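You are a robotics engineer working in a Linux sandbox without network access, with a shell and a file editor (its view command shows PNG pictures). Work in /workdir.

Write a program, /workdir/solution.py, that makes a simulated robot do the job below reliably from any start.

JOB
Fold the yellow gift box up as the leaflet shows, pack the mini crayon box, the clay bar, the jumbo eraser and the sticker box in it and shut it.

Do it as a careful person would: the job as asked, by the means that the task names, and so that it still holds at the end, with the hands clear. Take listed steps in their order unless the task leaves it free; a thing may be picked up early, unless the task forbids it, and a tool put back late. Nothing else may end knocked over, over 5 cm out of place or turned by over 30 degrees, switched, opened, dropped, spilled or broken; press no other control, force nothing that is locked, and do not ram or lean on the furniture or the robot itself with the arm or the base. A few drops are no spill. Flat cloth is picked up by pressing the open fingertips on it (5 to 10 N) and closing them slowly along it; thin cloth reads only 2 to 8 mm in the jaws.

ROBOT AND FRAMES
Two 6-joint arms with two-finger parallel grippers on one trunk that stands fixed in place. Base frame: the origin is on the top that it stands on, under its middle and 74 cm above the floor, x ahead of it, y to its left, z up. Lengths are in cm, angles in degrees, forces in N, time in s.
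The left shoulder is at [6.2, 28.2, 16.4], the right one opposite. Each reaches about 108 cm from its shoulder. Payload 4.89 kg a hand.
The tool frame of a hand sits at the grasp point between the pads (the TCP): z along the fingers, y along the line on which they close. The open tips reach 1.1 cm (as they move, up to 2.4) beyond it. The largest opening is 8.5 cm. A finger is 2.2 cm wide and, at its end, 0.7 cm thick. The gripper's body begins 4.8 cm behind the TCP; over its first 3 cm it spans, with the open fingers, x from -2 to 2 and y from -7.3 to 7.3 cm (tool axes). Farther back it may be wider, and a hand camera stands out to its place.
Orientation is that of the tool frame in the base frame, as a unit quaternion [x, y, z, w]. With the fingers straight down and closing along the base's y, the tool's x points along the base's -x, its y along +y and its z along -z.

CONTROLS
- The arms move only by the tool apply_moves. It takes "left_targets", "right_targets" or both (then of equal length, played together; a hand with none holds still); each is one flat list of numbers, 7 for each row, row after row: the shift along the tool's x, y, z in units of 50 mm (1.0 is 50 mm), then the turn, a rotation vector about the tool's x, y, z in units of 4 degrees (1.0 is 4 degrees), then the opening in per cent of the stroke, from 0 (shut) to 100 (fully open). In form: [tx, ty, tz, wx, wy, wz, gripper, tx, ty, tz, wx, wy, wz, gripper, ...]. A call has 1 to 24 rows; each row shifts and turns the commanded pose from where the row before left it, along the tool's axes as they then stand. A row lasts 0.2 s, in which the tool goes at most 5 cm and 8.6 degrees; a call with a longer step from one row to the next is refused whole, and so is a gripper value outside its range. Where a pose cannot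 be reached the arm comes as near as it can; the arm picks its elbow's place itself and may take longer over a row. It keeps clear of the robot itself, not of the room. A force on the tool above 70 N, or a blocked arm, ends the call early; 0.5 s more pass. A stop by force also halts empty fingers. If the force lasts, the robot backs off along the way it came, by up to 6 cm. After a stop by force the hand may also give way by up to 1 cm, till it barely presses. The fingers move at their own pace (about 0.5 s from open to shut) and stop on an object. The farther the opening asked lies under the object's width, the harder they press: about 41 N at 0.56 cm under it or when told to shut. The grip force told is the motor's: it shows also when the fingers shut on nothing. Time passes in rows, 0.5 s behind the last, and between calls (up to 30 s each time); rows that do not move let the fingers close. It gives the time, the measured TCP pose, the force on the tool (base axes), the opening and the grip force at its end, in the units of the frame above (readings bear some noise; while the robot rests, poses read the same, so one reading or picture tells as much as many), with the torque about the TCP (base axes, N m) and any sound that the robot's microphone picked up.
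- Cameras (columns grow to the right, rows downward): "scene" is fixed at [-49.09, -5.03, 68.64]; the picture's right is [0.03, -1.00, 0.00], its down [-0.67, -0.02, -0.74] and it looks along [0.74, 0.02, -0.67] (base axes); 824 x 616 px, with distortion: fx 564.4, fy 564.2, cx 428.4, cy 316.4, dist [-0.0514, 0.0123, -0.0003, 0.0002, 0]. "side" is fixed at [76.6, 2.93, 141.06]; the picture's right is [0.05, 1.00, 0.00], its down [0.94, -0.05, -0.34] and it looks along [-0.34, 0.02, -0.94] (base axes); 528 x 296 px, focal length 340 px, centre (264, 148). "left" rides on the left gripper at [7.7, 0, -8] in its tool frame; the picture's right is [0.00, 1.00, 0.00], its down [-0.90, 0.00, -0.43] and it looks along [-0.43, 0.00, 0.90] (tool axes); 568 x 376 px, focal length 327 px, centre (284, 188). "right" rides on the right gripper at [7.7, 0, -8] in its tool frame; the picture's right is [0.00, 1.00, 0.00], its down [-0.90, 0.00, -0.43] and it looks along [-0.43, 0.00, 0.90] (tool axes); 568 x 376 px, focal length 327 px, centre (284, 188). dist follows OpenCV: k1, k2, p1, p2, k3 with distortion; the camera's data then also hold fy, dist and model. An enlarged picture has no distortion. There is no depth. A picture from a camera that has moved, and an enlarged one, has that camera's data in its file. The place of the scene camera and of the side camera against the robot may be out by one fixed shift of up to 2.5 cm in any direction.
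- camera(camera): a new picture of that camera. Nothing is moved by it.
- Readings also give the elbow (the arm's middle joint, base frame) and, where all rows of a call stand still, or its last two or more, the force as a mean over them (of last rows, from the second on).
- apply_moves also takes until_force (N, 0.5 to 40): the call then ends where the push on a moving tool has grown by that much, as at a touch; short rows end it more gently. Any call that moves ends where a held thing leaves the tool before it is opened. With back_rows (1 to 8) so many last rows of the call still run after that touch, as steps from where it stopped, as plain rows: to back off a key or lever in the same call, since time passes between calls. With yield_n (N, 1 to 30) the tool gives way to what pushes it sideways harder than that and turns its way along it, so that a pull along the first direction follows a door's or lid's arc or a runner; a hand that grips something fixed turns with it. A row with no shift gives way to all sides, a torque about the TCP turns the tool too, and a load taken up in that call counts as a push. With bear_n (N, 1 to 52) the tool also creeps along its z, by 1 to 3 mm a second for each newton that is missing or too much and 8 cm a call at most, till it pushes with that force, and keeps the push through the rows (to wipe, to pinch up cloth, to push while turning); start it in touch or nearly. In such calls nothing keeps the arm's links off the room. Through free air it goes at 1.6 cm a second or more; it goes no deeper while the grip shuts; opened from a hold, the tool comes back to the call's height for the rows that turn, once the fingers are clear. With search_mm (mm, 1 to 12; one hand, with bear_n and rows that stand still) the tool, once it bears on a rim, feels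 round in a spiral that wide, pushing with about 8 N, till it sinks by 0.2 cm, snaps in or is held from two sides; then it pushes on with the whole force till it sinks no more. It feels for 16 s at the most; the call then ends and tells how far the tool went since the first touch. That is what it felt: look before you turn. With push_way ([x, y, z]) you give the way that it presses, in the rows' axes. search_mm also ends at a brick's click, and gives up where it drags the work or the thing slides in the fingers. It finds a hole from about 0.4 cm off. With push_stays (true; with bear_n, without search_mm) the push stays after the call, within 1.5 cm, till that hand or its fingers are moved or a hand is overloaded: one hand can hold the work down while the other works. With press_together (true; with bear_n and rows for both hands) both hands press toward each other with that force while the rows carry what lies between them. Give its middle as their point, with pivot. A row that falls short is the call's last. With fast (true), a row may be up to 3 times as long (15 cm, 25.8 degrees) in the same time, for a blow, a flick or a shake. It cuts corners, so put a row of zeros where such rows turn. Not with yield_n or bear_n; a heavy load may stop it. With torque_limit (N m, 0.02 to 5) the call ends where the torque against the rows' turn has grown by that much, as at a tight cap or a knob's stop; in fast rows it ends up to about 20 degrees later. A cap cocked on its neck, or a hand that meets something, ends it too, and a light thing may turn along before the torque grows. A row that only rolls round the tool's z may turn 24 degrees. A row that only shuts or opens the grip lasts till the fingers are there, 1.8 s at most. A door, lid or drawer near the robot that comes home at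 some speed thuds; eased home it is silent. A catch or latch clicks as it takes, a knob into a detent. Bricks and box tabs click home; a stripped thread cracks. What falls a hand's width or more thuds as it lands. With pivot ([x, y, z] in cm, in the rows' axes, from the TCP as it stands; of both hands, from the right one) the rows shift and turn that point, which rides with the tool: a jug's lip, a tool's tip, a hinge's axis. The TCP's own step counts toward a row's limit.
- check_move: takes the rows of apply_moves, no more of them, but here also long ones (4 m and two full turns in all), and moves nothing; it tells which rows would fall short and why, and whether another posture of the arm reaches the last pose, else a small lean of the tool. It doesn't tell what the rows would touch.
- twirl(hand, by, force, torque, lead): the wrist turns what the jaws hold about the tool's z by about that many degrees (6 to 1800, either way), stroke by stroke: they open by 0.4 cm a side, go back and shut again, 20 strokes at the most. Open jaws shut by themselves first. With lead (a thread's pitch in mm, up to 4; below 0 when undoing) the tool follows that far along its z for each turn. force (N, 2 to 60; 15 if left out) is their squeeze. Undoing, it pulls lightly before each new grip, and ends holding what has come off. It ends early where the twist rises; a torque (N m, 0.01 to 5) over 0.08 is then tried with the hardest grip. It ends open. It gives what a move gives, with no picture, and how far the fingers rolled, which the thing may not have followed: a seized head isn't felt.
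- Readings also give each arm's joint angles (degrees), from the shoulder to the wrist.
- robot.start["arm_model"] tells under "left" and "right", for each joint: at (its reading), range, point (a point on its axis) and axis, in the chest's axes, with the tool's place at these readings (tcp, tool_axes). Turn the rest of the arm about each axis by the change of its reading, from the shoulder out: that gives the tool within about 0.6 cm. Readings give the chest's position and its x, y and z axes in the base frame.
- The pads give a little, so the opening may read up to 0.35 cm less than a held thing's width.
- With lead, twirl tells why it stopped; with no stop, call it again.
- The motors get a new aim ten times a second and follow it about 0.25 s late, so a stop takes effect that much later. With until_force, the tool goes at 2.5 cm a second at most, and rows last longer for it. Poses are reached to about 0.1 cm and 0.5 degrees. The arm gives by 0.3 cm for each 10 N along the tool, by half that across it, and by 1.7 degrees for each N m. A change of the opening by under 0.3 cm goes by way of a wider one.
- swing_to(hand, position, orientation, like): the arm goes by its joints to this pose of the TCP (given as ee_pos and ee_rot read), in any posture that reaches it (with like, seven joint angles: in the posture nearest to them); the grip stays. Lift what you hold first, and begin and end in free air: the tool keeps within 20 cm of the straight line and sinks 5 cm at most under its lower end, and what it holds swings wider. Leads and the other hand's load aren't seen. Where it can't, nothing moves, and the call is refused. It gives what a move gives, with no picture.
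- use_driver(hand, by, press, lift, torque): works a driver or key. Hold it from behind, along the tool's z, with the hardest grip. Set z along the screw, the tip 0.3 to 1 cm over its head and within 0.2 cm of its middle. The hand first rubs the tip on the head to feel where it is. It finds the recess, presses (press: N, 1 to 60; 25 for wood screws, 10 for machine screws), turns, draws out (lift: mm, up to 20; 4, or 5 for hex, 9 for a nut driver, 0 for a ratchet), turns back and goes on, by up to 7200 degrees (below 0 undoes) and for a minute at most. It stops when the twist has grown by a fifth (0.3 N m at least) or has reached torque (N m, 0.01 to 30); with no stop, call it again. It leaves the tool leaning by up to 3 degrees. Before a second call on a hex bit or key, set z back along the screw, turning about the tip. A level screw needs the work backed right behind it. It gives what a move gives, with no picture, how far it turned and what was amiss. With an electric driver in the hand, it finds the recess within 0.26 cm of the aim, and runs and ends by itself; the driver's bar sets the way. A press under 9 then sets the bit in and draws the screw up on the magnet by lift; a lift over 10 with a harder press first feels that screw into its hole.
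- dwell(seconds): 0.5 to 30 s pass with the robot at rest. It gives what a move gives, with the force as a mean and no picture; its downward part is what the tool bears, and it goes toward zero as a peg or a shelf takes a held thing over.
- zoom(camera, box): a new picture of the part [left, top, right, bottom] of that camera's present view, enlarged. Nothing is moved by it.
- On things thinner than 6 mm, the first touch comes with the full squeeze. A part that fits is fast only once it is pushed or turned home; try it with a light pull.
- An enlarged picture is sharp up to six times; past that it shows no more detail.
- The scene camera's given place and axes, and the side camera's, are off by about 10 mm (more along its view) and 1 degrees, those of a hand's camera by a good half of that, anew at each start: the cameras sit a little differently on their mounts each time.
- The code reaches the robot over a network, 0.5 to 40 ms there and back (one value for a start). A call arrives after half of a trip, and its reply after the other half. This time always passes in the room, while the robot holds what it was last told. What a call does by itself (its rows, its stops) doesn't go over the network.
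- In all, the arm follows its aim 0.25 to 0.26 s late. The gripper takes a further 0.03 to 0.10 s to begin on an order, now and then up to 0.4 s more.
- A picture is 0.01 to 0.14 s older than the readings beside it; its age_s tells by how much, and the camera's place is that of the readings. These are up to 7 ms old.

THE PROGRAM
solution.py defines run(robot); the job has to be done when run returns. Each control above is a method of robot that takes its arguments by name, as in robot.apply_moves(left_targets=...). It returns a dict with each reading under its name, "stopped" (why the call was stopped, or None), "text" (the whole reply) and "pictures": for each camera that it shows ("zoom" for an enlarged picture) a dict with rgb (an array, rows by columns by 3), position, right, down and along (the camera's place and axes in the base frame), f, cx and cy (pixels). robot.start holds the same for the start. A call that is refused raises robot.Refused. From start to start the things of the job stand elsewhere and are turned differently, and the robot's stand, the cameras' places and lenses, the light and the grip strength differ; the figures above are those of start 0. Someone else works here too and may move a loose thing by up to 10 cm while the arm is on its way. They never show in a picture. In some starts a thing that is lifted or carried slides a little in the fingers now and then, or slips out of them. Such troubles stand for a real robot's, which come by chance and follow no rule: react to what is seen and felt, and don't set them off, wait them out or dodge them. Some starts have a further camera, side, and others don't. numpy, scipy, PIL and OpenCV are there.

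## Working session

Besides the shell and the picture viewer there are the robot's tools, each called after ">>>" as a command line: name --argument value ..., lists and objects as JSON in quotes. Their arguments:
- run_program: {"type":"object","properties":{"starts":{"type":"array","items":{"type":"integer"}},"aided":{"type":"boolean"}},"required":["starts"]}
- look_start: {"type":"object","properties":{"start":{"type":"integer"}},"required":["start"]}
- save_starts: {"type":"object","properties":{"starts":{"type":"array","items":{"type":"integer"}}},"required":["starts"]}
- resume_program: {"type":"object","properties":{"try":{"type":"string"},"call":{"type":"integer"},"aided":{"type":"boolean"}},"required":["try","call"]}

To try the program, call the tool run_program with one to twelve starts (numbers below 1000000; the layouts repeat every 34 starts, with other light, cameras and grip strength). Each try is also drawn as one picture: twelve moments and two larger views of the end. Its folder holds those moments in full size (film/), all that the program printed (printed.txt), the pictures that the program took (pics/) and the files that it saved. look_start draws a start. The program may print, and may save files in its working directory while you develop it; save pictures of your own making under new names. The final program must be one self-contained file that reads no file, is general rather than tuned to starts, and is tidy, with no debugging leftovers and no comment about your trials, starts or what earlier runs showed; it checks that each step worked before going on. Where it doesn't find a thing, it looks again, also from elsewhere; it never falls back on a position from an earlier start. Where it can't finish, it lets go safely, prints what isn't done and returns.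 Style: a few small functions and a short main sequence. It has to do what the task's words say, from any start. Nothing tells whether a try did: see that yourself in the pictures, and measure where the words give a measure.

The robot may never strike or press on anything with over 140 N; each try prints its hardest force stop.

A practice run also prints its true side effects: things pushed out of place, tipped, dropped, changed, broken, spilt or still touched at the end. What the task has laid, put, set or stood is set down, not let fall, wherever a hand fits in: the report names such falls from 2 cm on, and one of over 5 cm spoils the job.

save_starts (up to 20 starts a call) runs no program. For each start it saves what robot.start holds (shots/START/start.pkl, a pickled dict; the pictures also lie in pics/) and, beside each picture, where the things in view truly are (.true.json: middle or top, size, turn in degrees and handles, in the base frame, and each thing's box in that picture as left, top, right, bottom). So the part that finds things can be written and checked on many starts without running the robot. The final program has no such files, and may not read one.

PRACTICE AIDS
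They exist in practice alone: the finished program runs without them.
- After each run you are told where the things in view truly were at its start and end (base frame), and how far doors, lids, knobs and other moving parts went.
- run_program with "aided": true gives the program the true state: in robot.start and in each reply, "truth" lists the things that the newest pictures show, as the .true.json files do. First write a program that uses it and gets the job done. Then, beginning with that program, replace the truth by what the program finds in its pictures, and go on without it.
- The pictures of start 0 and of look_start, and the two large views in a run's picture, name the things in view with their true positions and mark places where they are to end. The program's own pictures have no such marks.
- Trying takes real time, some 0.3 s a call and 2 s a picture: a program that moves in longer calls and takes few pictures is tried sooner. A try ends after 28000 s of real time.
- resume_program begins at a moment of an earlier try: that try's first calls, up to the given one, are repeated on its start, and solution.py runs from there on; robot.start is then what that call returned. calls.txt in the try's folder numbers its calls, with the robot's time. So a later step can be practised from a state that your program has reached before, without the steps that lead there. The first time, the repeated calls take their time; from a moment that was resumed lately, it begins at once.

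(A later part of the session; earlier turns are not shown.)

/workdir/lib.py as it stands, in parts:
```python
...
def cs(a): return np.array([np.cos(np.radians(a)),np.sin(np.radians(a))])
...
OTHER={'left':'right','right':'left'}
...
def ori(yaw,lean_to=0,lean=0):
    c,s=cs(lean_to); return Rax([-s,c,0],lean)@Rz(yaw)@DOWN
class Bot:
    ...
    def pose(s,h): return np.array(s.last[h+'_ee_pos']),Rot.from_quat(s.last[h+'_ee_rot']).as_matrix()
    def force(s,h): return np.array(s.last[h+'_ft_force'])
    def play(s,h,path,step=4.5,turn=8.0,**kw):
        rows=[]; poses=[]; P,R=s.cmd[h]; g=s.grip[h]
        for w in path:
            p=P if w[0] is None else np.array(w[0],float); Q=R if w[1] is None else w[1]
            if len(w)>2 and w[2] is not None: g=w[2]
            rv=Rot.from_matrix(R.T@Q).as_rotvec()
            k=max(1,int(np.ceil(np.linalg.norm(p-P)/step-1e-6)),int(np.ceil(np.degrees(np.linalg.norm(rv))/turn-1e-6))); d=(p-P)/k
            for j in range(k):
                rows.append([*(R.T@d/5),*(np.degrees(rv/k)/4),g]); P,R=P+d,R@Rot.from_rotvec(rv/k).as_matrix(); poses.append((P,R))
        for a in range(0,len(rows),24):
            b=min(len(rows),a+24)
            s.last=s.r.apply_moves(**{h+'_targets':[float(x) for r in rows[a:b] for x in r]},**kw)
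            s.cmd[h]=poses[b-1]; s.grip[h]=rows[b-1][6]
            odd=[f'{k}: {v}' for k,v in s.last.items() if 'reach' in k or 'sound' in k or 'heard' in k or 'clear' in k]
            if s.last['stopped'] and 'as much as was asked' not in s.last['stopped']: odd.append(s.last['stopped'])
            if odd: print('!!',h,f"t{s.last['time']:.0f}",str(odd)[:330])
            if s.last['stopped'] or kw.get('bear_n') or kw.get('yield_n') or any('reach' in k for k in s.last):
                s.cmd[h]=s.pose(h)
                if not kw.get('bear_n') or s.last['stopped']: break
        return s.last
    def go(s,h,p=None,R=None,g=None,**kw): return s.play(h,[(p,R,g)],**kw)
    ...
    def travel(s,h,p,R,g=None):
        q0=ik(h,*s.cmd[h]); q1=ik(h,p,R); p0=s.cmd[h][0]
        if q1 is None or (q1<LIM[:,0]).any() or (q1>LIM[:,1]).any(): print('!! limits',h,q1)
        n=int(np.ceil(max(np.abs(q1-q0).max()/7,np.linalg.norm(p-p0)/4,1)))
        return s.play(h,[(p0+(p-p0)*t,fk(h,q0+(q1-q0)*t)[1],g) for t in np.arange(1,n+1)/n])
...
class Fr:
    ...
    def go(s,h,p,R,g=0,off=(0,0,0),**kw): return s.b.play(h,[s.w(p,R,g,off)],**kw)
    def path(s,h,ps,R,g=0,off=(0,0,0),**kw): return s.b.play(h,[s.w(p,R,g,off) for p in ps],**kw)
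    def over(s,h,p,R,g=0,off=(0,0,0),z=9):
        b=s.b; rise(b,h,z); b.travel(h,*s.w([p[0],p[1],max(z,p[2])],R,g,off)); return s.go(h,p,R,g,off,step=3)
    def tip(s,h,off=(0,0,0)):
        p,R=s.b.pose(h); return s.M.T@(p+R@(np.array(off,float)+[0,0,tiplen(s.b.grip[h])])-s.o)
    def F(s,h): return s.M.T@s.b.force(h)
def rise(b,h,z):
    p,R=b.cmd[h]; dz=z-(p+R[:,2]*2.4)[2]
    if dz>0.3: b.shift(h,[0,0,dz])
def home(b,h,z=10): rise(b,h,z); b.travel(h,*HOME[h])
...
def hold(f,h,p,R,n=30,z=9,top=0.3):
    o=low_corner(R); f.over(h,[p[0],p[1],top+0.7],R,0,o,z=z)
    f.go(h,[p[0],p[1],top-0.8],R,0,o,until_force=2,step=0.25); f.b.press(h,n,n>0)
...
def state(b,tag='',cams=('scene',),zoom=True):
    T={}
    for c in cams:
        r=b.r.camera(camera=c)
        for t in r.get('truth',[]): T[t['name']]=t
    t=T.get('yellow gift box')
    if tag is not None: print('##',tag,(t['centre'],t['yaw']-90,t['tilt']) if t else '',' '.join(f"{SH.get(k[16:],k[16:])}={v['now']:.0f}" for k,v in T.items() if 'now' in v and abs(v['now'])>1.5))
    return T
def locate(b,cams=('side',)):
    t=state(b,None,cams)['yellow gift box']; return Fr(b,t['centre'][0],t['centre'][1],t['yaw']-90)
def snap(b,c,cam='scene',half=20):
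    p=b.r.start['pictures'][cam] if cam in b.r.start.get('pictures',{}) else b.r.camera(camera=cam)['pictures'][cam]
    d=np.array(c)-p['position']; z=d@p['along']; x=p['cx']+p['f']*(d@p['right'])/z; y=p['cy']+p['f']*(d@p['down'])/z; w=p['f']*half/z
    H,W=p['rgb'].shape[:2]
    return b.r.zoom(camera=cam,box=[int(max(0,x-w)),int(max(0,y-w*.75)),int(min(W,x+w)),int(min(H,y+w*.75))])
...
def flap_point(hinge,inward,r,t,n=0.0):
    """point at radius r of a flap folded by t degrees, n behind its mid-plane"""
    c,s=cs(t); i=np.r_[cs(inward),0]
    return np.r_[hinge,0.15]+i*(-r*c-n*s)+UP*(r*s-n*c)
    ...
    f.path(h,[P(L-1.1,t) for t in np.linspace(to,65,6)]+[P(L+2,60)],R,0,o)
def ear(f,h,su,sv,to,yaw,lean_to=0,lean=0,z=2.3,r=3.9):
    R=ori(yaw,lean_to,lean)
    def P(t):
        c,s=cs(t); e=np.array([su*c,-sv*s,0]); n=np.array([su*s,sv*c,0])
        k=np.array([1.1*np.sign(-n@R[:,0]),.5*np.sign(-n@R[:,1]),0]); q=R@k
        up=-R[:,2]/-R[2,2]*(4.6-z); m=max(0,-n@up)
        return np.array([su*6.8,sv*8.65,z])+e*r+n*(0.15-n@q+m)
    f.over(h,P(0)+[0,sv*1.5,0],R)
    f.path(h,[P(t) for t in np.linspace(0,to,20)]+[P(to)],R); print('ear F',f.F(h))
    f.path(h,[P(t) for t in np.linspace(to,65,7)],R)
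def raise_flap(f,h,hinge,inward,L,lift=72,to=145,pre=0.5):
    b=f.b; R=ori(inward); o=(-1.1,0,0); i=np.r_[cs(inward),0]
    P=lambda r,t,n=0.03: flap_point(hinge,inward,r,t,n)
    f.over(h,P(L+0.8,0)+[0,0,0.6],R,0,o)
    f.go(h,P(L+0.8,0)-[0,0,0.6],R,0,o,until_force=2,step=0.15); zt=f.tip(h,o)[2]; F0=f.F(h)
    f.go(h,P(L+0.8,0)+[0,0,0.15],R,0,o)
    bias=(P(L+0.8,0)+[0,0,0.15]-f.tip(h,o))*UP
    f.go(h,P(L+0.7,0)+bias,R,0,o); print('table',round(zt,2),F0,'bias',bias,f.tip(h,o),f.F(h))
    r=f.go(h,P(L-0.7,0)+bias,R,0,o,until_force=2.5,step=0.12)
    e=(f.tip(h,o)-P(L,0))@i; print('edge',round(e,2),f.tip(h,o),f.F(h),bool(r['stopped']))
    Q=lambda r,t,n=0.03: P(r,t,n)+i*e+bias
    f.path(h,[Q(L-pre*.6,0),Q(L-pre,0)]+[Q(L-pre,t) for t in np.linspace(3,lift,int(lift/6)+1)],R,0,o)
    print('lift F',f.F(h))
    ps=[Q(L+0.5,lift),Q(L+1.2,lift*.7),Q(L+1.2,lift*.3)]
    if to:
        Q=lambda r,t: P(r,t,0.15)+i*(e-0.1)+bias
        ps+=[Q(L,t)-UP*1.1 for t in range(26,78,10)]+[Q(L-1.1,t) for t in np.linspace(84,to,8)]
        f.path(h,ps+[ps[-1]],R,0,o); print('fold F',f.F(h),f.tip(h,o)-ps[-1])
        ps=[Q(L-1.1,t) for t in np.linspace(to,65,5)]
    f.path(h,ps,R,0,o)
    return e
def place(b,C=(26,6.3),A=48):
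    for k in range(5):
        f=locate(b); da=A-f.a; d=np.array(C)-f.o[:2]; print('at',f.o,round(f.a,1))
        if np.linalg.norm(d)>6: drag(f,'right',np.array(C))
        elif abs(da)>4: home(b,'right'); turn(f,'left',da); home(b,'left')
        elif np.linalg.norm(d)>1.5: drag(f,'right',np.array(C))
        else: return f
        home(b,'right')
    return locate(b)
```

>>> resume_program --try "runs/019_start0" --call 51 --aided true

```text
start 0: the program ran to its end; ended at 135 s after 38 calls; force stops 1, the hardest at 70 N; side effects: kit box is still touched; picture: runs/020_start0/film.png
truly, at the start (base frame, cm): yellow gift box middle [23.7, 21.0, 0.2], turned 111.0 degrees; mini crayon box middle [53.6, -15.7, 1.3], turned -178.0 degrees; yellow gift box inside top [23.5, 21.0, 0.3], turned 111.0 degrees; clay bar middle [44.6, -16.0, 1.3], turned -178.0 degrees; jumbo eraser middle [53.3, -8.0, 1.2], turned -178.0 degrees; sticker box middle [44.3, -8.3, 1.3], turned -178.0 degrees; yellow gift box inner wall middle [37.7, 26.3, 0.2], turned to -0.0 degrees (shut 90.0, open 0.0); yellow gift box wall top middle [35.2, 25.4, 0.2], turned to -0.0 degrees (shut 90.0, open 0.0); yellow gift box front wall middle [32.6, 24.4, 0.2], turned to -0.0 degrees (shut 90.0, open 0.0); yellow gift box left front ear middle [36.7, 14.1, 0.2], turned to -0.0 degrees (shut 90.0, open 0.0); blue goods tray middle [48.9, -12.2, 0.6], turned -178.0 degrees; yellow gift box right front ear middle [28.9, 34.8, 0.2], turned to -0.0 degrees (shut 90.0, open 0.0)
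truly, at the end (base frame, cm): yellow gift box middle [26.5, 6.6, 0.2], turned 133.0 degrees; mini crayon box middle [53.6, -15.7, 1.3], turned -178.0 degrees; yellow gift box inside top [26.3, 6.4, 0.3], turned 133.0 degrees; clay bar middle [44.6, -16.0, 1.3], turned -178.0 degrees; jumbo eraser middle [53.3, -8.0, 1.2], turned -178.0 degrees; sticker box middle [44.3, -8.3, 1.3], turned -178.0 degrees; yellow gift box left side middle [34.1, -1.5, 0.2], turned to 0.3 degrees (shut 90.0, open 0.0); yellow gift box back wall middle [19.5, 0.0, 0.2], turned to -0.0 degrees (shut 90.0, open 0.0); yellow gift box front wall middle [33.4, 13.1, 0.2], turned to 0.1 degrees (shut 90.0, open 0.0); yellow gift box right side middle [18.9, 14.6, 0.2], turned to 0.1 degrees (shut 90.0, open 0.0); yellow gift box wall top middle [35.4, 15.0, 0.2], turned to -0.1 degrees (shut 90.0, open 0.0); yellow gift box left back ear middle [27.1, -8.0, 0.2], turned to 0.3 degrees (shut 90.0, open 0.0); yellow gift box left front ear middle [41.1, 5.2, 0.2], turned to 0.2 degrees (shut 90.0, open 0.0); yellow gift box right back ear middle [12.0, 8.1, 0.2], turned to 0.2 degrees (shut 90.0, open 0.0); yellow gift box inner wall middle [37.4, 16.9, 0.2], turned to 0.0 degrees (shut 90.0, open 0.0); yellow gift box right front ear middle [26.0, 21.3, 0.2], turned to 0.0 degrees (shut 90.0, open 0.0)
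truly, parts that move: yellow gift box inner wall turns from 90 (shut) to 0 (open) degrees: -0 at the start, -0 to 0.1 on the way, 0 at the end; yellow gift box wall top turns from 90 (shut) to 0 (open) degrees: -0 at the start, -0.1 to -0 on the way, -0.1 at the end; yellow gift box front wall turns from 90 (shut) to 0 (open) degrees: -0 at the start, -0.1 to 0.1 on the way, 0.1 at the end; yellow gift box left front ear turns from 90 (shut) to 0 (open) degrees: -0 at the start, -0 to 0.2 on the way, 0.2 at the end; yellow gift box right front ear turns from 90 (shut) to 0 (open) degrees: -0 at the start, -0 to -0 on the way, 0 at the end; yellow gift box right side turns from 90 (shut) to 0 (open) degrees: 0 at the start, 0 to 0.4 on the way, 0.1 at the end; yellow gift box left side turns from 90 (shut) to 0 (open) degrees: 0 at the start, 0 to 0.3 on the way, 0.3 at the end; yellow gift box back wall turns from 90 (shut) to 0 (open) degrees: -0 at the start, -0 to 0.1 on the way, -0 at the end
table 0.0 [-0.06 -0.35 -0.1 ] bias [ 0.    0.   -0.03] [ -0.04 -14.16   0.06] [ 0.08 -0.35  0.2 ]
edge -0.61 [ -0.03 -14.01   0.  ] [-0.5   0.49 -0.5 ] True
lift F [ 0.08 -0.35  0.  ]
fold F [ 0.08 -0.35  0.  ] [-0.08 -0.04  0.  ]
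## s1 ([26.0, 7.1, 0.2], 44.0, 0) 
!! left t120 ['stopped in row 3 (left hand): the force on the tool passed its limit at 70 N (the readings are from after the stop); the commanded pose is now the measured one']
table -0.0 [-0.7 -0.3  0. ] bias [-0.   -0.    0.04] [-0.98 14.12  0.25] [ 0.08 -0.35 -0.5 ]
edge 0.35 [-1.   13.05  0.14] [-0.57  0.27  0.3 ] True
lift F [-0.93  0.62 -0.4 ]
fold F [-0.2  -0.78  0.5 ] [0.07 0.13 0.01]
## s2 ([26.5, 6.6, 0.2], 43.0, 0)
```

```bash
cd /workdir; cat runs/020_start0/calls.txt | tail -42; ls runs/020_start0 runs/020_start0/film
```

```text
48 73.7 s apply_moves
49 74.6 s apply_moves
50 75.3 s apply_moves
51 77.2 s apply_moves
52 77.2 s camera
53 81.0 s apply_moves
54 82.1 s apply_moves
55 83.5 s apply_moves
56 84.8 s apply_moves
57 88.5 s apply_moves
58 89.7 s apply_moves
59 91.5 s apply_moves
60 92.2 s apply_moves
61 93.0 s apply_moves
62 94.2 s apply_moves
63 97.7 s apply_moves
64 101.9 s apply_moves
65 103.4 s apply_moves
66 104.3 s apply_moves
67 104.3 s camera
68 104.3 s camera
69 105.6 s apply_moves
70 109.4 s apply_moves
71 109.4 s camera
72 112.7 s apply_moves
73 113.8 s apply_moves
74 115.4 s apply_moves
75 116.7 s apply_moves
76 119.0 s apply_moves
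77 120.5 s apply_moves
78 121.1 s apply_moves
79 121.8 s apply_moves
80 122.5 s apply_moves
81 125.2 s apply_moves
82 128.7 s apply_moves
83 132.8 s apply_moves
84 134.3 s apply_moves
85 135.2 s apply_moves
86 135.2 s camera
87 135.3 s camera
88 135.3 s camera
89 135.3 s zoom
runs/020_start0:
calls.txt
film
film.png
pics
printed.txt
solution.py

runs/020_start0/film:
00_0s.png
01_15s.png
02_31s.png
03_42s.png
04_54s.png
05_66s.png
06_84s.png
07_94s.png
08_104s.png
09_119s.png
10_135s.png
11_135s.png
```

View /workdir/runs/020_start0/film.png

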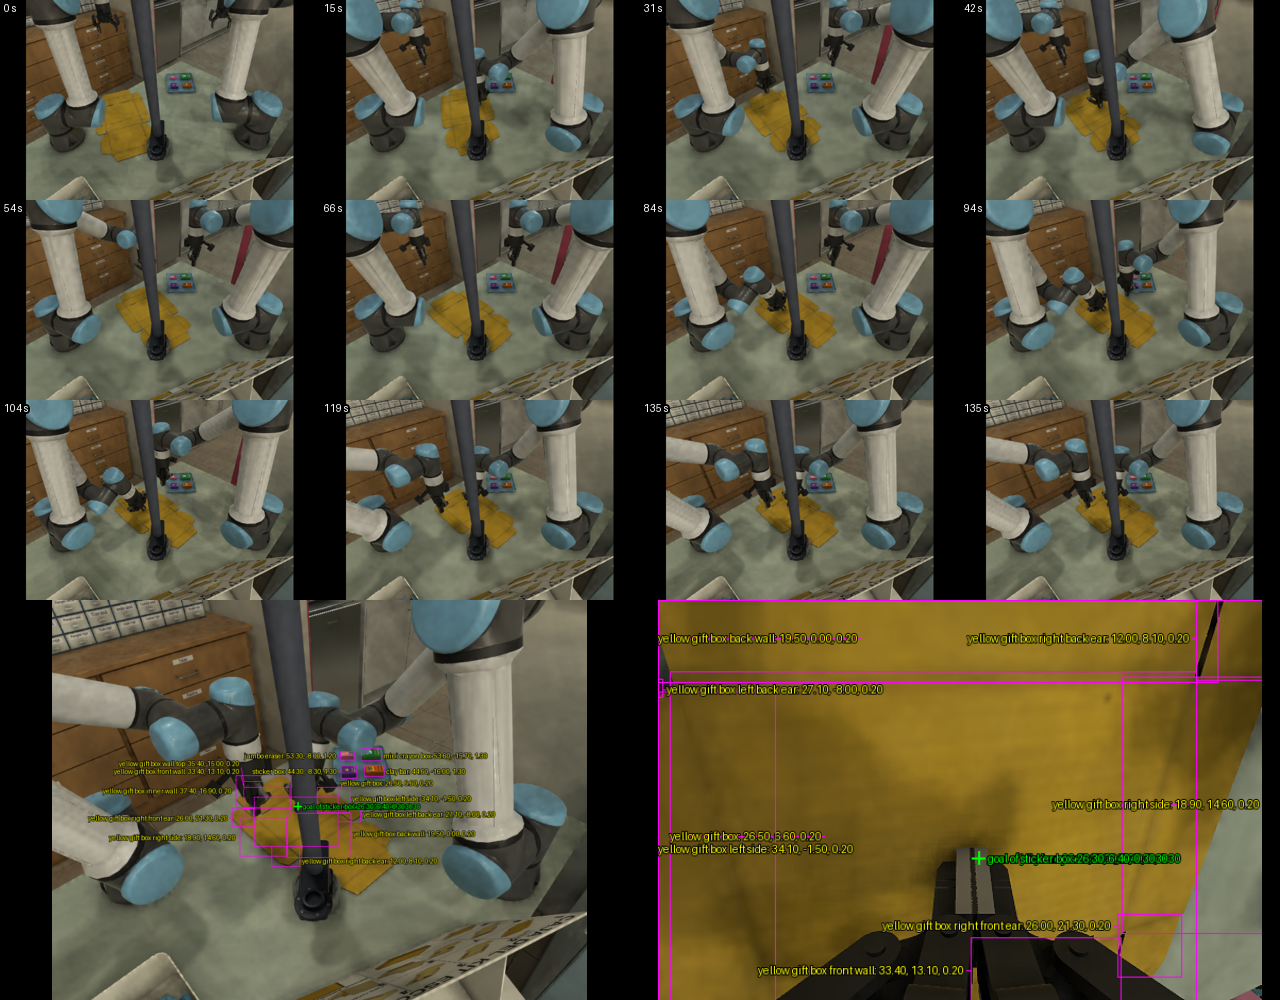

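```bash
cd /workdir; cat > solution.py <<'E'
exec(open('/workdir/lib.py').read())
def run(robot):
    b=Bot(robot); f=locate(b); o=(-1.1,0,0)
    for h,s in (('right',-1),('left',1)):
        R=ori(-90*s); f.over(h,[0,15*s,4],R,0,o)
        L=[]
        for p in [(15,2.5),(15,2.0),(15,1.8),(15,1.7),(14.9,1.7),(14.8,1.7),(14.6,1.7),(14.3,1.7),(14,1.7),(13.5,1.7),(13.5,1.8),(13.5,1.9),(13.5,2.2),(14,2.2),(14,1.7),(14,1.7),(14,1.7),(13,1.7),(13,1.7)]:
            f.go(h,[0,p[0]*s,p[1]],R,0,o,step=0.25); e=f.tip(h,o)-[0,p[0]*s,p[1]]
            L.append(f'{p}:{e[1]*s:+.2f},{e[2]:+.2f}')
        print(h,' '.join(L)); home(b,h)
E
```

```text
(no output)
```

>>> resume_program --try "runs/019_start0" --call 51 --aided true

```text
start 0: the program ran to its end; ended at 126 s after 47 calls; force stops 0; side effects: none; picture: runs/021_start0/film.png
truly, at the start (base frame, cm): yellow gift box middle [23.7, 21.0, 0.2], turned 111.0 degrees; mini crayon box middle [53.6, -15.7, 1.3], turned -178.0 degrees; yellow gift box inside top [23.5, 21.0, 0.3], turned 111.0 degrees; clay bar middle [44.6, -16.0, 1.3], turned -178.0 degrees; jumbo eraser middle [53.3, -8.0, 1.2], turned -178.0 degrees; sticker box middle [44.3, -8.3, 1.3], turned -178.0 degrees; yellow gift box inner wall middle [37.7, 26.3, 0.2], turned to -0.0 degrees (shut 90.0, open 0.0); yellow gift box wall top middle [35.2, 25.4, 0.2], turned to -0.0 degrees (shut 90.0, open 0.0); yellow gift box front wall middle [32.6, 24.4, 0.2], turned to -0.0 degrees (shut 90.0, open 0.0); yellow gift box left front ear middle [36.7, 14.1, 0.2], turned to -0.0 degrees (shut 90.0, open 0.0); blue goods tray middle [48.9, -12.2, 0.6], turned -178.0 degrees; yellow gift box right front ear middle [28.9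, 34.8, 0.2], turned to -0.0 degrees (shut 90.0, open 0.0)
truly, at the end (base frame, cm): yellow gift box middle [26.0, 7.1, 0.2], turned 134.0 degrees; mini crayon box middle [53.6, -15.7, 1.3], turned -178.0 degrees; yellow gift box inside top [25.8, 7.0, 0.3], turned 134.0 degrees; clay bar middle [44.6, -16.0, 1.3], turned -178.0 degrees; jumbo eraser middle [53.3, -8.0, 1.2], turned -178.0 degrees; sticker box middle [44.3, -8.3, 1.3], turned -178.0 degrees; blue goods tray middle [48.9, -12.2, 0.6], turned -178.0 degrees; yellow gift box inner wall middle [36.8, 17.5, 0.2], turned to 0.1 degrees (shut 90.0, open 0.0); yellow gift box wall top middle [34.9, 15.6, 0.2], turned to -0.1 degrees (shut 90.0, open 0.0); yellow gift box left back ear middle [26.7, -7.4, 0.2], turned to 0.4 degrees (shut 90.0, open 0.0); yellow gift box left side middle [33.6, -0.9, 0.2], turned to 0.3 degrees (shut 90.0, open 0.0); yellow gift box right front ear middle [25.4, 21.9, 0.2], turned to -0.0 degrees (shut 90.0, open 0.0); yellow gift box front wall middle [32.9, 13.7, 0.2], turned to 0.1 degrees (shut 90.0, open 0.0); yellow gift box left lid wing middle [19.1, -13.2, 0.2], turned to 0.2 degrees (shut 90.0, open 0.0); yellow gift box left front ear middle [40.6, 5.8, 0.2], turned to 0.2 degrees (shut 90.0, open 0.0); yellow gift box right side middle [18.3, 15.2, 0.2], turned to 0.4 degrees (shut 90.0, open 0.0)
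truly, parts that move: yellow gift box inner wall turns from 90 (shut) to 0 (open) degrees: -0 at the start, -0 to 0.1 on the way, 0.1 at the end; yellow gift box wall top turns from 90 (shut) to 0 (open) degrees: -0 at the start, -0.1 to -0 on the way, -0.1 at the end; yellow gift box front wall turns from 90 (shut) to 0 (open) degrees: -0 at the start, -0 to 0.1 on the way, 0.1 at the end; yellow gift box left front ear turns from 90 (shut) to 0 (open) degrees: -0 at the start, -0 to 0.2 on the way, 0.2 at the end; yellow gift box right front ear turns from 90 (shut) to 0 (open) degrees: -0 at the start, -0 to -0 on the way, -0 at the end; yellow gift box left back ear turns from 90 (shut) to 0 (open) degrees: 0.4 at the start, 0.4 to 0.4 on the way, 0.4 at the end; yellow gift box left side turns from 90 (shut) to 0 (open) degrees: 0.3 at the start, 0.3 to 0.3 on the way, 0.3 at the end; yellow gift box left lid wing turns from 90 (shut) to 0 (open) degrees: 0.2 at the start, 0.2 to 0.2 on the way, 0.2 at the end
right (15, 2.5):+0.27,-0.19 (15, 2.0):+0.27,-0.13 (15, 1.8):+0.27,-0.14 (15, 1.7):+0.27,-0.12 (14.9, 1.7):+0.24,-0.14 (14.8, 1.7):+0.25,-0.15 (14.6, 1.7):+0.27,-0.21 (14.3, 1.7):+0.28,-0.22 (14, 1.7):+0.22,-0.22 (13.5, 1.7):+0.18,-0.23 (13.5, 1.8):+0.19,-0.18 (13.5, 1.9):+0.20,-0.17 (13.5, 2.2):+0.20,-0.23 (14, 2.2):+0.22,-0.23 (14, 1.7):+0.27,-0.16 (14, 1.7):+0.26,-0.17 (14, 1.7):+0.26,-0.17 (13, 1.7):+0.27,-0.28 (13, 1.7):+0.27,-0.28
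left (15, 2.5):-0.06,+0.03 (15, 2.0):-0.05,+0.05 (15, 1.8):-0.04,+0.05 (15, 1.7):-0.04,+0.02 (14.9, 1.7):+0.05,+0.03 (14.8, 1.7):-0.06,+0.04 (14.6, 1.7):+0.03,+0.03 (14.3, 1.7):-0.03,+0.02 (14, 1.7):+0.01,+0.02 (13.5, 1.7):-0.04,+0.00 (13.5, 1.8):+0.04,-0.02 (13.5, 1.9):+0.03,-0.05 (13.5, 2.2):+0.03,+0.03 (14, 2.2):-0.01,+0.00 (14, 1.7):-0.08,+0.08 (14, 1.7):-0.08,+0.08 (14, 1.7):-0.08,+0.08 (13, 1.7):-0.02,+0.05 (13, 1.7):-0.00,+0.05
```

```bash
cd /workdir; python3 - <<'E'
s=open('lib.py').read()
s=s.replace("""            if s.last['stopped'] or kw.get('bear_n')""","""            if b==len(rows) and np.linalg.norm(s.force(h))<1.6: s.cmd[h]=s.pose(h)
            if s.last['stopped'] or kw.get('bear_n')""")
a=s.index('def raise_flap'); b=s.index('def place')
new='''def raise_flap(f,h,hinge,inward,L,lift=72,to=145,N=11):
    b=f.b; R=ori(inward); o=(-1.1,0,0); i=np.r_[cs(inward),0]
    P=lambda r,t,n=0.03: flap_point(hinge,inward,r,t,n)
    f.over(h,P(L+1.2,0)+[0,0,1.0],R,0,o)
    f.path(h,[P(L+1.2,0)+[0,0,.3],P(L+0.8,0)+[0,0,.15]],R,0,o,step=0.3)
    f.go(h,P(L+0.4,0),R,0,o,step=0.2); t0=f.tip(h,o)
    r=L-0.3
    for k in range(3):
        f.go(h,P(r,0),R,0,o,step=0.15); F=-f.F(h)@i
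        if F>4: break
        r-=0.3
    e=(f.tip(h,o)-P(L,0))@i; print('edge',round(e,2),t0,f.tip(h,o),f.F(h),round(L-r,2))
    r+=(F-N)/30; pre=L-e-r
    Q=lambda r,t,n=0.03: P(r,t,n)+i*e
    f.path(h,[Q(L-pre,0)]+[Q(L-pre,t) for t in np.linspace(3,lift,int(lift/6)+1)],R,0,o)
    print('lift F',f.F(h),round(pre,2))
    ps=[Q(L+0.5,lift),Q(L+1.2,lift*.7),Q(L+1.2,lift*.3)]
    if to:
        Q=lambda r,t: P(r,t,0.15)+i*e
        ps+=[Q(L,t)-UP*1.1 for t in range(26,78,10)]+[Q(L-1.1,t) for t in np.linspace(84,to,8)]
        f.path(h,ps+[ps[-1]],R,0,o); print('fold F',f.F(h),f.tip(h,o)-ps[-1])
        ps=[Q(L-1.1,t) for t in np.linspace(to,65,5)]
    f.path(h,ps,R,0,o)
    return e
'''
open('lib.py','w').write(s[:a]+new+s[b:])
E
cat > solution.py <<'E'
exec(open('/workdir/lib.py').read())
def run(robot):
    b=Bot(robot); f=locate(b)
    hold(f,'left',[0,2],ori(180-360,90,25),25)
    raise_flap(f,'right',[0,-8.65],90,4.75); rise(b,'right',9); state(b,'s1',('scene','side'))
    home(b,'left'); f=locate(b)
    hold(f,'right',[0,-2],ori(0,-90,20),25)
    raise_flap(f,'left',[-1,8.65],-90,4.75); rise(b,'left',9); state(b,'s2',('scene','side')); snap(b,f.o)
E
```

```text
(no output)
```

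>>> resume_program --try "runs/019_start0" --call 51 --aided true

```text
start 0: the program ran to its end; ended at 133 s after 36 calls; force stops 0; side effects: kit box is still touched; picture: runs/022_start0/film.png
truly, at the start (base frame, cm): yellow gift box middle [23.7, 21.0, 0.2], turned 111.0 degrees; mini crayon box middle [53.6, -15.7, 1.3], turned -178.0 degrees; yellow gift box inside top [23.5, 21.0, 0.3], turned 111.0 degrees; clay bar middle [44.6, -16.0, 1.3], turned -178.0 degrees; jumbo eraser middle [53.3, -8.0, 1.2], turned -178.0 degrees; sticker box middle [44.3, -8.3, 1.3], turned -178.0 degrees; yellow gift box inner wall middle [37.7, 26.3, 0.2], turned to -0.0 degrees (shut 90.0, open 0.0); yellow gift box wall top middle [35.2, 25.4, 0.2], turned to -0.0 degrees (shut 90.0, open 0.0); yellow gift box front wall middle [32.6, 24.4, 0.2], turned to -0.0 degrees (shut 90.0, open 0.0); yellow gift box left front ear middle [36.7, 14.1, 0.2], turned to -0.0 degrees (shut 90.0, open 0.0); blue goods tray middle [48.9, -12.2, 0.6], turned -178.0 degrees; yellow gift box right front ear middle [28.9, 34.8, 0.2], turned to -0.0 degrees (shut 90.0, open 0.0)
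truly, at the end (base frame, cm): yellow gift box middle [26.0, 7.2, 0.1], turned 134.0 degrees; mini crayon box middle [53.6, -15.7, 1.3], turned -178.0 degrees; yellow gift box inside top [25.9, 7.1, 0.3], turned 134.0 degrees; clay bar middle [44.6, -16.0, 1.3], turned -178.0 degrees; jumbo eraser middle [53.3, -8.0, 1.2], turned -178.0 degrees; sticker box middle [44.3, -8.3, 1.3], turned -178.0 degrees; yellow gift box left side middle [32.6, 0.3, 2.4], turned to 70.6 degrees (shut 90.0, open 0.0); yellow gift box right side middle [19.5, 14.0, 2.4], turned to 70.8 degrees (shut 90.0, open 0.0); yellow gift box front wall middle [33.0, 13.8, 0.2], turned to 0.0 degrees (shut 90.0, open 0.0); yellow gift box back wall middle [19.1, 0.6, 0.2], turned to 0.1 degrees (shut 90.0, open 0.0); yellow gift box left back ear middle [25.7, -6.2, 2.4], turned to -0.3 degrees (shut 90.0, open 0.0); yellow gift box left front ear middle [39.6, 7.1, 2.4], turned to -0.3 degrees (shut 90.0, open 0.0); yellow gift box right back ear middle [12.6, 7.4, 2.4], turned to -0.4 degrees (shut 90.0, open 0.0); yellow gift box wall top middle [34.9, 15.7, 0.2], turned to -0.1 degrees (shut 90.0, open 0.0); yellow gift box right front ear middle [26.5, 20.8, 2.4], turned to -0.4 degrees (shut 90.0, open 0.0); yellow gift box inner wall middle [36.9, 17.6, 0.2], turned to 0.0 degrees (shut 90.0, open 0.0)
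truly, parts that move: yellow gift box inner wall turns from 90 (shut) to 0 (open) degrees: -0 at the start, -0 to 0.1 on the way, 0 at the end; yellow gift box wall top turns from 90 (shut) to 0 (open) degrees: -0 at the start, -0.1 to -0 on the way, -0.1 at the end; yellow gift box front wall turns from 90 (shut) to 0 (open) degrees: -0 at the start, -0 to 0.1 on the way, 0 at the end; yellow gift box left front ear turns from 90 (shut) to 0 (open) degrees: -0 at the start, -7.4 to 0.2 on the way, -0.3 at the end; yellow gift box right front ear turns from 90 (shut) to 0 (open) degrees: -0 at the start, -9.2 to -0 on the way, -0.4 at the end; yellow gift box left back ear turns from 90 (shut) to 0 (open) degrees: 0.4 at the start, -7.4 to 0.4 on the way, -0.3 at the end; yellow gift box left side turns from 90 (shut) to 0 (open) degrees: 0.3 at the start, 0.3 to 138.7 on the way, 70.6 at the end; yellow gift box left lid wing turns from 90 (shut) to 0 (open) degrees: 0.2 at the start, 0.2 to 0.2 on the way, 0.2 at the end
edge 0.01 [ -0.01 -13.82   0.16] [ -0.   -13.39   0.03] [ 0.44 -5.15 -0.2 ] 0.3
lift F [ 0.91 -3.24  0.5 ] 0.48
fold F [-1.46 -5.26  7.8 ] [ 0.04 -0.34  0.15]
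## s1 ([26.0, 7.1, 0.2], 43.0, 0) Ls=71
edge 0.01 [-0.87 13.86  0.15] [-1.05 13.39  0.13] [ 3.42 10.46  2.8 ] 0.3
lift F [-1.37  5.35  6.2 ] 0.31
fold F [2.33 8.17 5.5 ] [-0.07  0.12  0.23]
## s2 ([26.0, 7.2, 0.2], 44.0, 0) Ls=71 Rs=71
```

```bash
cd /workdir; cat > solution.py <<'E'
exec(open('/workdir/lib.py').read())
def run(robot):
    b=Bot(robot); f=locate(b); h='right'
    hold(f,'left',[0,3],ori(180-360,90,25),25)
    raise_flap(f,h,[0,-8.65],90,4.75,to=0)
    R=ori(90); o=(-1.1,0,0); L=4.75; Q=lambda r,t: flap_point([0,-8.65],90,r,t,0.15)
    f.path(h,[Q(L,t)-UP*1.1 for t in range(26,78,10)],R,0,o)
    for to,dw in ((90,0),(90,5),(105,0),(120,0),(120,5),(135,0),(135,10),(150,0),(160,0),(160,10)):
        f.path(h,[Q(L-1.1,t) for t in np.linspace(80,to,6)],R,0,o)
        if dw: robot.dwell(seconds=dw)
        F=f.F(h); a=state(b,None,('right','side'))['yellow gift box left side']['now']
        f.path(h,[Q(L-1.1,t) for t in np.linspace(to,60,5)]+[Q(L,35)-UP*1.1],R,0,o)
        print(to,dw,F,a,state(b,None,('right','side'))['yellow gift box left side']['now'])
        f.path(h,[Q(L,60)-UP*1.1],R,0,o)
    f.path(h,[Q(L,35)-UP*1.1],R,0,o); robot.dwell(seconds=30); state(b,'late',('right','side'))
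E
```

```text
(no output)
```

>>> resume_program --try "runs/019_start0" --call 51 --aided true

```text
start 0: the program ran to its end; ended at 203 s after 91 calls; force stops 0; side effects: kit box is still touched; picture: runs/023_start0/film.png
truly, at the start (base frame, cm): yellow gift box middle [23.7, 21.0, 0.2], turned 111.0 degrees; mini crayon box middle [53.6, -15.7, 1.3], turned -178.0 degrees; yellow gift box inside top [23.5, 21.0, 0.3], turned 111.0 degrees; clay bar middle [44.6, -16.0, 1.3], turned -178.0 degrees; jumbo eraser middle [53.3, -8.0, 1.2], turned -178.0 degrees; sticker box middle [44.3, -8.3, 1.3], turned -178.0 degrees; yellow gift box inner wall middle [37.7, 26.3, 0.2], turned to -0.0 degrees (shut 90.0, open 0.0); yellow gift box wall top middle [35.2, 25.4, 0.2], turned to -0.0 degrees (shut 90.0, open 0.0); yellow gift box front wall middle [32.6, 24.4, 0.2], turned to -0.0 degrees (shut 90.0, open 0.0); yellow gift box left front ear middle [36.7, 14.1, 0.2], turned to -0.0 degrees (shut 90.0, open 0.0); blue goods tray middle [48.9, -12.2, 0.6], turned -178.0 degrees; yellow gift box right front ear middle [28.9, 34.8, 0.2], turned to -0.0 degrees (shut 90.0, open 0.0)
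truly, at the end (base frame, cm): yellow gift box middle [26.1, 7.1, 0.2], turned 134.0 degrees; mini crayon box middle [53.6, -15.7, 1.3], turned -178.0 degrees; yellow gift box inside top [26.0, 7.0, 0.3], turned 134.0 degrees; clay bar middle [44.6, -16.0, 1.3], turned -178.0 degrees; jumbo eraser middle [53.3, -8.0, 1.2], turned -178.0 degrees; sticker box middle [44.3, -8.3, 1.3], turned -178.0 degrees; yellow gift box left side middle [31.9, 0.9, 2.6], turned to 93.7 degrees (shut 90.0, open 0.0); yellow gift box right side middle [18.5, 15.1, 0.2], turned to 0.4 degrees (shut 90.0, open 0.0); yellow gift box left front ear middle [39.8, 6.0, 2.7], turned to -37.1 degrees (shut 90.0, open 0.0); yellow gift box left back ear middle [26.6, -6.4, 2.6], turned to -37.1 degrees (shut 90.0, open 0.0); yellow gift box back wall middle [19.1, 0.5, 0.2], turned to 0.1 degrees (shut 90.0, open 0.0); yellow gift box front wall middle [33.0, 13.7, 0.2], turned to 0.0 degrees (shut 90.0, open 0.0); yellow gift box right back ear middle [11.6, 8.5, 0.2], turned to 0.2 degrees (shut 90.0, open 0.0); yellow gift box right front ear middle [25.5, 21.8, 0.2], turned to -0.0 degrees (shut 90.0, open 0.0); yellow gift box wall top middle [35.0, 15.6, 0.2], turned to -0.1 degrees (shut 90.0, open 0.0); yellow gift box inner wall middle [37.0, 17.4, 0.2], turned to 0.0 degrees (shut 90.0, open 0.0)
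truly, parts that move: yellow gift box inner wall turns from 90 (shut) to 0 (open) degrees: -0 at the start, -0 to 0.1 on the way, 0 at the end; yellow gift box wall top turns from 90 (shut) to 0 (open) degrees: -0 at the start, -0.1 to -0 on the way, -0.1 at the end; yellow gift box front wall turns from 90 (shut) to 0 (open) degrees: -0 at the start, -0 to 0.1 on the way, 0 at the end; yellow gift box left front ear turns from 90 (shut) to 0 (open) degrees: -0 at the start, -67.2 to 0.2 on the way, -37.1 at the end; yellow gift box right front ear turns from 90 (shut) to 0 (open) degrees: -0 at the start, -0 to -0 on the way, -0 at the end; yellow gift box left back ear turns from 90 (shut) to 0 (open) degrees: 0.4 at the start, -67.2 to 0.4 on the way, -37.1 at the end; yellow gift box left side turns from 90 (shut) to 0 (open) degrees: 0.3 at the start, 0.3 to 157.3 on the way, 93.7 at the end; yellow gift box left lid wing turns from 90 (shut) to 0 (open) degrees: 0.2 at the start, 0.2 to 0.2 on the way, 0.2 at the end
!! left t85 ["left hand out of reach, approached as far as the arm can: row 1 (row 1: the arm would meet the robot's body; short by 0.0 cm and 0.0 degrees)"]
!! right t86 ['stopped in row 4 (left hand): the arm was blocked (hand on something outside); the commanded pose is now the measured one']
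edge -0.04 [  0.01 -13.72   0.17] [  0.04 -13.44   0.08] [ 0.51 -8.69  0.4 ] 0.3
lift F [-2.27 -7.68 10.9 ] 0.42
90 0 [-0.1  -2.26 -0.8 ] 90.0 44.4
90 5 [-0.3  -3.33  0.7 ] 91.1 51.9
105 0 [ 1.19 -3.52 -0.6 ] 103.5 55.1
120 0 [ 0.31 -1.41  2.8 ] 119.9 60.5
120 5 [ 0.97 -2.88  0.3 ] 121.0 70.2
135 0 [ 1.34 -3.8   1.4 ] 134.4 73.3
135 10 [-0.51 -2.98  0.6 ] 133.7 79.2
150 0 [-2.27 -7.68  9.  ] 141.4 80.9
160 0 [ -6.13 -13.4   19.5 ] 146.2 82.9
160 10 [ -4.44 -13.09  18.6 ] 157.3 93.7
## late ([26.1, 7.1, 0.2], 44.0, 0) Ls=94 Lfe=-37 Lbe=-37
```

```bash
cd /workdir
python3 - <<'E'
s=open('lib.py').read()
s=s.replace("f.path(h,ps+[ps[-1]],R,0,o); print('fold F',f.F(h),f.tip(h,o)-ps[-1])\n        ps=[Q(L-1.1","f.path(h,ps,R,0,o); b.r.dwell(seconds=7)\n        ps=[Q(L-1.1")
s=s.replace("print('edge',round(e,2),t0,f.tip(h,o),f.F(h),round(L-r,2))","s_=f'edge {e:.2f} z{f.tip(h,o)[2]:.2f} F{F:.0f}'").replace("print('lift F',f.F(h),round(pre,2))","print(s_,'lift F',f.F(h),round(pre,2))")
a=s.index('def ear('); b=s.index('def raise_flap')
new='''def ear(f,h,su,sv,to,yaw,phi=79,z=2.6,r=4.0,dw=6):
    R=ori(yaw)
    def P(t):
        c,s=cs(t); e=np.array([su*c,-sv*s,0]); n=np.array([su*s,sv*c,0])
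        k=np.array([1.1*np.sign(-n@R[:,0]),.5*np.sign(-n@R[:,1]),0]); q=R@k
        return np.array([su*6.8,sv*(8.65+z/np.tan(np.radians(phi))),z])+e*r+n*(0.15-n@q)
    f.over(h,P(0)+[0,sv*1.5,0],R)
    f.path(h,[P(t) for t in np.linspace(0,to,14)],R); f.b.r.dwell(seconds=dw); print('ear F',f.F(h))
    f.path(h,[P(t) for t in np.linspace(to,70,5)],R)
'''
s=s[:a]+new+s[b:]
s+='''def front_up(f,h):
    b=f.b; e=raise_flap(f,h,[12.3,0],180,5.0,to=0); state(b,'lifted',('side',h))
    R=ori(180); o=(-1.1,0,0); Q=lambda r,t: flap_point([7.15,0],180,r,t,0.15)
    f.path(h,[[17.3,0,0.9],[15.5,0,1.6],[13.5,0,1.7],[12,0,1.6]],R,0,o,step=1); state(b,'pushed',('side',h)); print(f.F(h))
    f.path(h,[Q(4.9,t)-UP*1.1 for t in range(40,81,10)]+[Q(3.6,86),Q(3.6,91)],R,0,o); b.r.dwell(seconds=6); state(b,'up',('side',h)); print(f.F(h))
    f.path(h,[Q(3.6,70),[11.5,0,3.2],[12.5,0,6],[12.5,0,10]],R,0,o); state(b,'rel',('side',h))
def jaw(f,u,z,tilt,w):
    """outer finger's pad edge at (u,z); hand leaning outward"""
    R=ori(-90,0,tilt); g=w/8.5*100; return f.w([u,0,z],R,g,(0,w/2*np.sign(R[0,1]),0))
def front_roll(f,h):
    b=f.b; b.travel(h,*jaw(f,17,8,30,5))
    for w in [(16.5,4.0,30,5),(13,4.0,30,5),(10,4.0,30,5),(7.5,3.9,30,5),(7.35,3.2,20,4.4),(7.35,2.6,10,3.8),(7.35,2.2,0,3.2),(7.3,2.0,0,2.2),(7.3,2.0,0,1.4)]:
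        b.play(h,[jaw(f,*w)],step=1,turn=4); state(b,str(w)+str(f.F(h)),('side',h,OTHER[h]))
    p,R,g=jaw(f,7.3,2.0,0,0.95); b.play(h,[(p,R,0)]*3); state(b,'shut'+str(f.F(h))+str(b.last[h+'_finger_gap']),('side',h,OTHER[h]))
    b.go(h,g=30); rise(b,h,10); state(b,'end',('side',h,OTHER[h]))
'''
open('lib.py','w').write(s)
E
cat > solution.py <<'E'
exec(open('/workdir/lib.py').read())
def run(robot):
    b=Bot(robot); f=locate(b)
    hold(f,'left',[0,1.5],ori(180-360,90,22),25)
    raise_flap(f,'right',[0,-8.65],90,4.75,to=137); rise(b,'right',9)
    home(b,'left'); f=locate(b)
    hold(f,'right',[0,-2],ori(0,-90,20),25)
    raise_flap(f,'left',[-1,8.65],-90,4.75,to=137); rise(b,'left',9); state(b,'s2',('scene','side'))
    home(b,'left'); f=locate(b)
    hold(f,'right',[-4.5,0],ori(90,180,30),25)
    for sv in (1,-1): ear(f,'left',1,sv,150,-180); rise(b,'left',9); state(b,'ear',('left','side'))
    front_up(f,'left'); front_roll(f,'left'); snap(b,f.o)
E
```

```text
(no output)
```

>>> resume_program --try "runs/019_start0" --call 51 --aided true

```text
start 0: the program ran to its end; ended at 237 s after 127 calls; force stops 0; side effects: kit box is still touched; picture: runs/024_start0/film.png
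truly, at the start (base frame, cm): yellow gift box middle [23.7, 21.0, 0.2], turned 111.0 degrees; mini crayon box middle [53.6, -15.7, 1.3], turned -178.0 degrees; yellow gift box inside top [23.5, 21.0, 0.3], turned 111.0 degrees; clay bar middle [44.6, -16.0, 1.3], turned -178.0 degrees; jumbo eraser middle [53.3, -8.0, 1.2], turned -178.0 degrees; sticker box middle [44.3, -8.3, 1.3], turned -178.0 degrees; yellow gift box inner wall middle [37.7, 26.3, 0.2], turned to -0.0 degrees (shut 90.0, open 0.0); yellow gift box wall top middle [35.2, 25.4, 0.2], turned to -0.0 degrees (shut 90.0, open 0.0); yellow gift box front wall middle [32.6, 24.4, 0.2], turned to -0.0 degrees (shut 90.0, open 0.0); yellow gift box left front ear middle [36.7, 14.1, 0.2], turned to -0.0 degrees (shut 90.0, open 0.0); blue goods tray middle [48.9, -12.2, 0.6], turned -178.0 degrees; yellow gift box right front ear middle [28.9, 34.8, 0.2], turned to -0.0 degrees (shut 90.0, open 0.0)
truly, at the end (base frame, cm): yellow gift box middle [25.0, 3.5, 0.1], turned 129.0 degrees; mini crayon box middle [53.6, -15.7, 1.3], turned -178.0 degrees; yellow gift box inside top [24.9, 3.4, 0.3], turned 129.0 degrees; clay bar middle [44.6, -16.0, 1.3], turned -178.0 degrees; jumbo eraser middle [53.3, -8.0, 1.2], turned -178.0 degrees; sticker box middle [44.3, -8.3, 1.3], turned -178.0 degrees; yellow gift box right side middle [19.2, 10.5, 2.5], turned to 79.2 degrees (shut 90.0, open 0.0); yellow gift box back wall middle [17.6, -2.6, 0.2], turned to 0.2 degrees (shut 90.0, open 0.0); yellow gift box right back ear middle [11.8, 4.5, 2.5], turned to -1.2 degrees (shut 90.0, open 0.0); yellow gift box right front ear middle [27.0, 16.3, 2.6], turned to 8.3 degrees (shut 90.0, open 0.0); yellow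 gift box left side middle [31.1, -4.0, 2.3], turned to 64.0 degrees (shut 90.0, open 0.0); yellow gift box front wall middle [32.4, 9.5, 0.2], turned to 0.0 degrees (shut 90.0, open 0.0); yellow gift box wall top middle [34.5, 11.3, 0.2], turned to -0.5 degrees (shut 90.0, open 0.0); yellow gift box left back ear middle [23.8, -10.0, 2.3], turned to 0.9 degrees (shut 90.0, open 0.0); yellow gift box inner wall middle [36.6, 13.0, 0.2], turned to 0.6 degrees (shut 90.0, open 0.0); yellow gift box left front ear middle [38.7, 2.1, 2.3], turned to -0.1 degrees (shut 90.0, open 0.0)
truly, parts that move: yellow gift box inner wall turns from 90 (shut) to 0 (open) degrees: -0 at the start, -0 to 1.4 on the way, 0.6 at the end; yellow gift box wall top turns from 90 (shut) to 0 (open) degrees: -0 at the start, -0.5 to 0.9 on the way, -0.5 at the end; yellow gift box front wall turns from 90 (shut) to 0 (open) degrees: -0 at the start, -2.8 to 0.1 on the way, 0 at the end; yellow gift box left front ear turns from 90 (shut) to 0 (open) degrees: -0 at the start, -0.1 to 0.2 on the way, -0.1 at the end; yellow gift box right front ear turns from 90 (shut) to 0 (open) degrees: -0 at the start, -1.4 to 14.6 on the way, 8.3 at the end; yellow gift box left back ear turns from 90 (shut) to 0 (open) degrees: 0.4 at the start, -0.1 to 1 on the way, 0.9 at the end; yellow gift box left side turns from 90 (shut) to 0 (open) degrees: 0.3 at the start, 0.2 to 134.1 on the way, 64 at the end; yellow gift box left lid wing turns from 90 (shut) to 0 (open) degrees: 0.2 at the start, 0.2 to 0.2 on the way, 0.2 at the end
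edge 0.00 z0.01 F7 lift F [-4.94 -8.43 10.5 ] 0.44
edge -0.04 z0.12 F14 lift F [-0.67  6.21  7.5 ] 0.26
## s2 ([26.0, 7.2, 0.2], 44.0, 0) Ls=79 Rs=79
ear F [16.55  4.04 -1.8 ]
## ear ([25.0, 3.4, 0.1], 39.0, 0) Rs=79 Rfe=8 Ls=64
ear F [0.07 0.07 0.1 ]
## ear ([25.0, 3.4, 0.1], 39.0, 0) Rs=79 Ls=64 Rfe=8
edge 0.83 z0.08 F-0 lift F [-0.5   0.06  0.  ] 0.74
## lifted ([25.0, 3.4, 0.1], 39.0, 0) Rs=79 Ls=64 Rfe=8
## pushed ([25.0, 3.4, 0.1], 39.0, 0) Rs=79 Rfe=8 Ls=64
[-0.79  0.76  0.  ]
## up ([25.0, 3.5, 0.1], 39.0, 0) Rfe=8 Rs=79 Ls=64
[ 1.08 -0.9   0.8 ]
## rel ([25.0, 3.5, 0.1], 39.0, 0) Rs=79 Ls=64 Rfe=8
## (16.5, 4.0, 30, 5)[ 0.29 -0.42  0.5 ] ([25.0, 3.5, 0.1], 39.0, 0) Rs=79 Rfe=8 Ls=64
## (13, 4.0, 30, 5)[0.21 0.36 0.1 ] ([25.0, 3.5, 0.1], 39.0, 0) Rs=79 Rfe=8 Ls=64
## (10, 4.0, 30, 5)[-0.2  -0.64  0.  ] ([25.0, 3.5, 0.1], 39.0, 0) Rfe=8 Rs=79 Ls=64
## (7.5, 3.9, 30, 5)[ 0.05  0.92 -0.6 ] ([25.0, 3.5, 0.1], 39.0, 0) Rfe=8 Rs=79 Ls=64
## (7.35, 3.2, 20, 4.4)[ 0.07  0.07 -0.7 ] ([25.0, 3.5, 0.1], 39.0, 0) Rfe=8 Rs=79 Ls=64
## (7.35, 2.6, 10, 3.8)[-0.07 -0.21 -0.2 ] ([25.0, 3.5, 0.1], 39.0, 0) Rfe=8 Rs=79 Ls=64
## (7.35, 2.2, 0, 3.2)[0.14 0.   0.8 ] ([25.0, 3.5, 0.1], 39.0, 0) Rfe=8 Rs=79 Ls=64
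## (7.3, 2.0, 0, 2.2)[-0.36  0.35 -0.5 ] ([25.0, 3.5, 0.1], 39.0, 0) Rfe=8 Rs=79 Ls=64
## (7.3, 2.0, 0, 1.4)[-0.06 -0.5  -1.  ] ([25.0, 3.5, 0.1], 39.0, 0) Rfe=8 Rs=79 Ls=64
## shut[-0.57  0.13 -0.4 ]0.0 ([25.0, 3.5, 0.1], 39.0, 0) Rfe=8 Rs=79 Ls=64
## end ([25.0, 3.5, 0.1], 39.0, 0) Rs=79 Rfe=8 Ls=64
```

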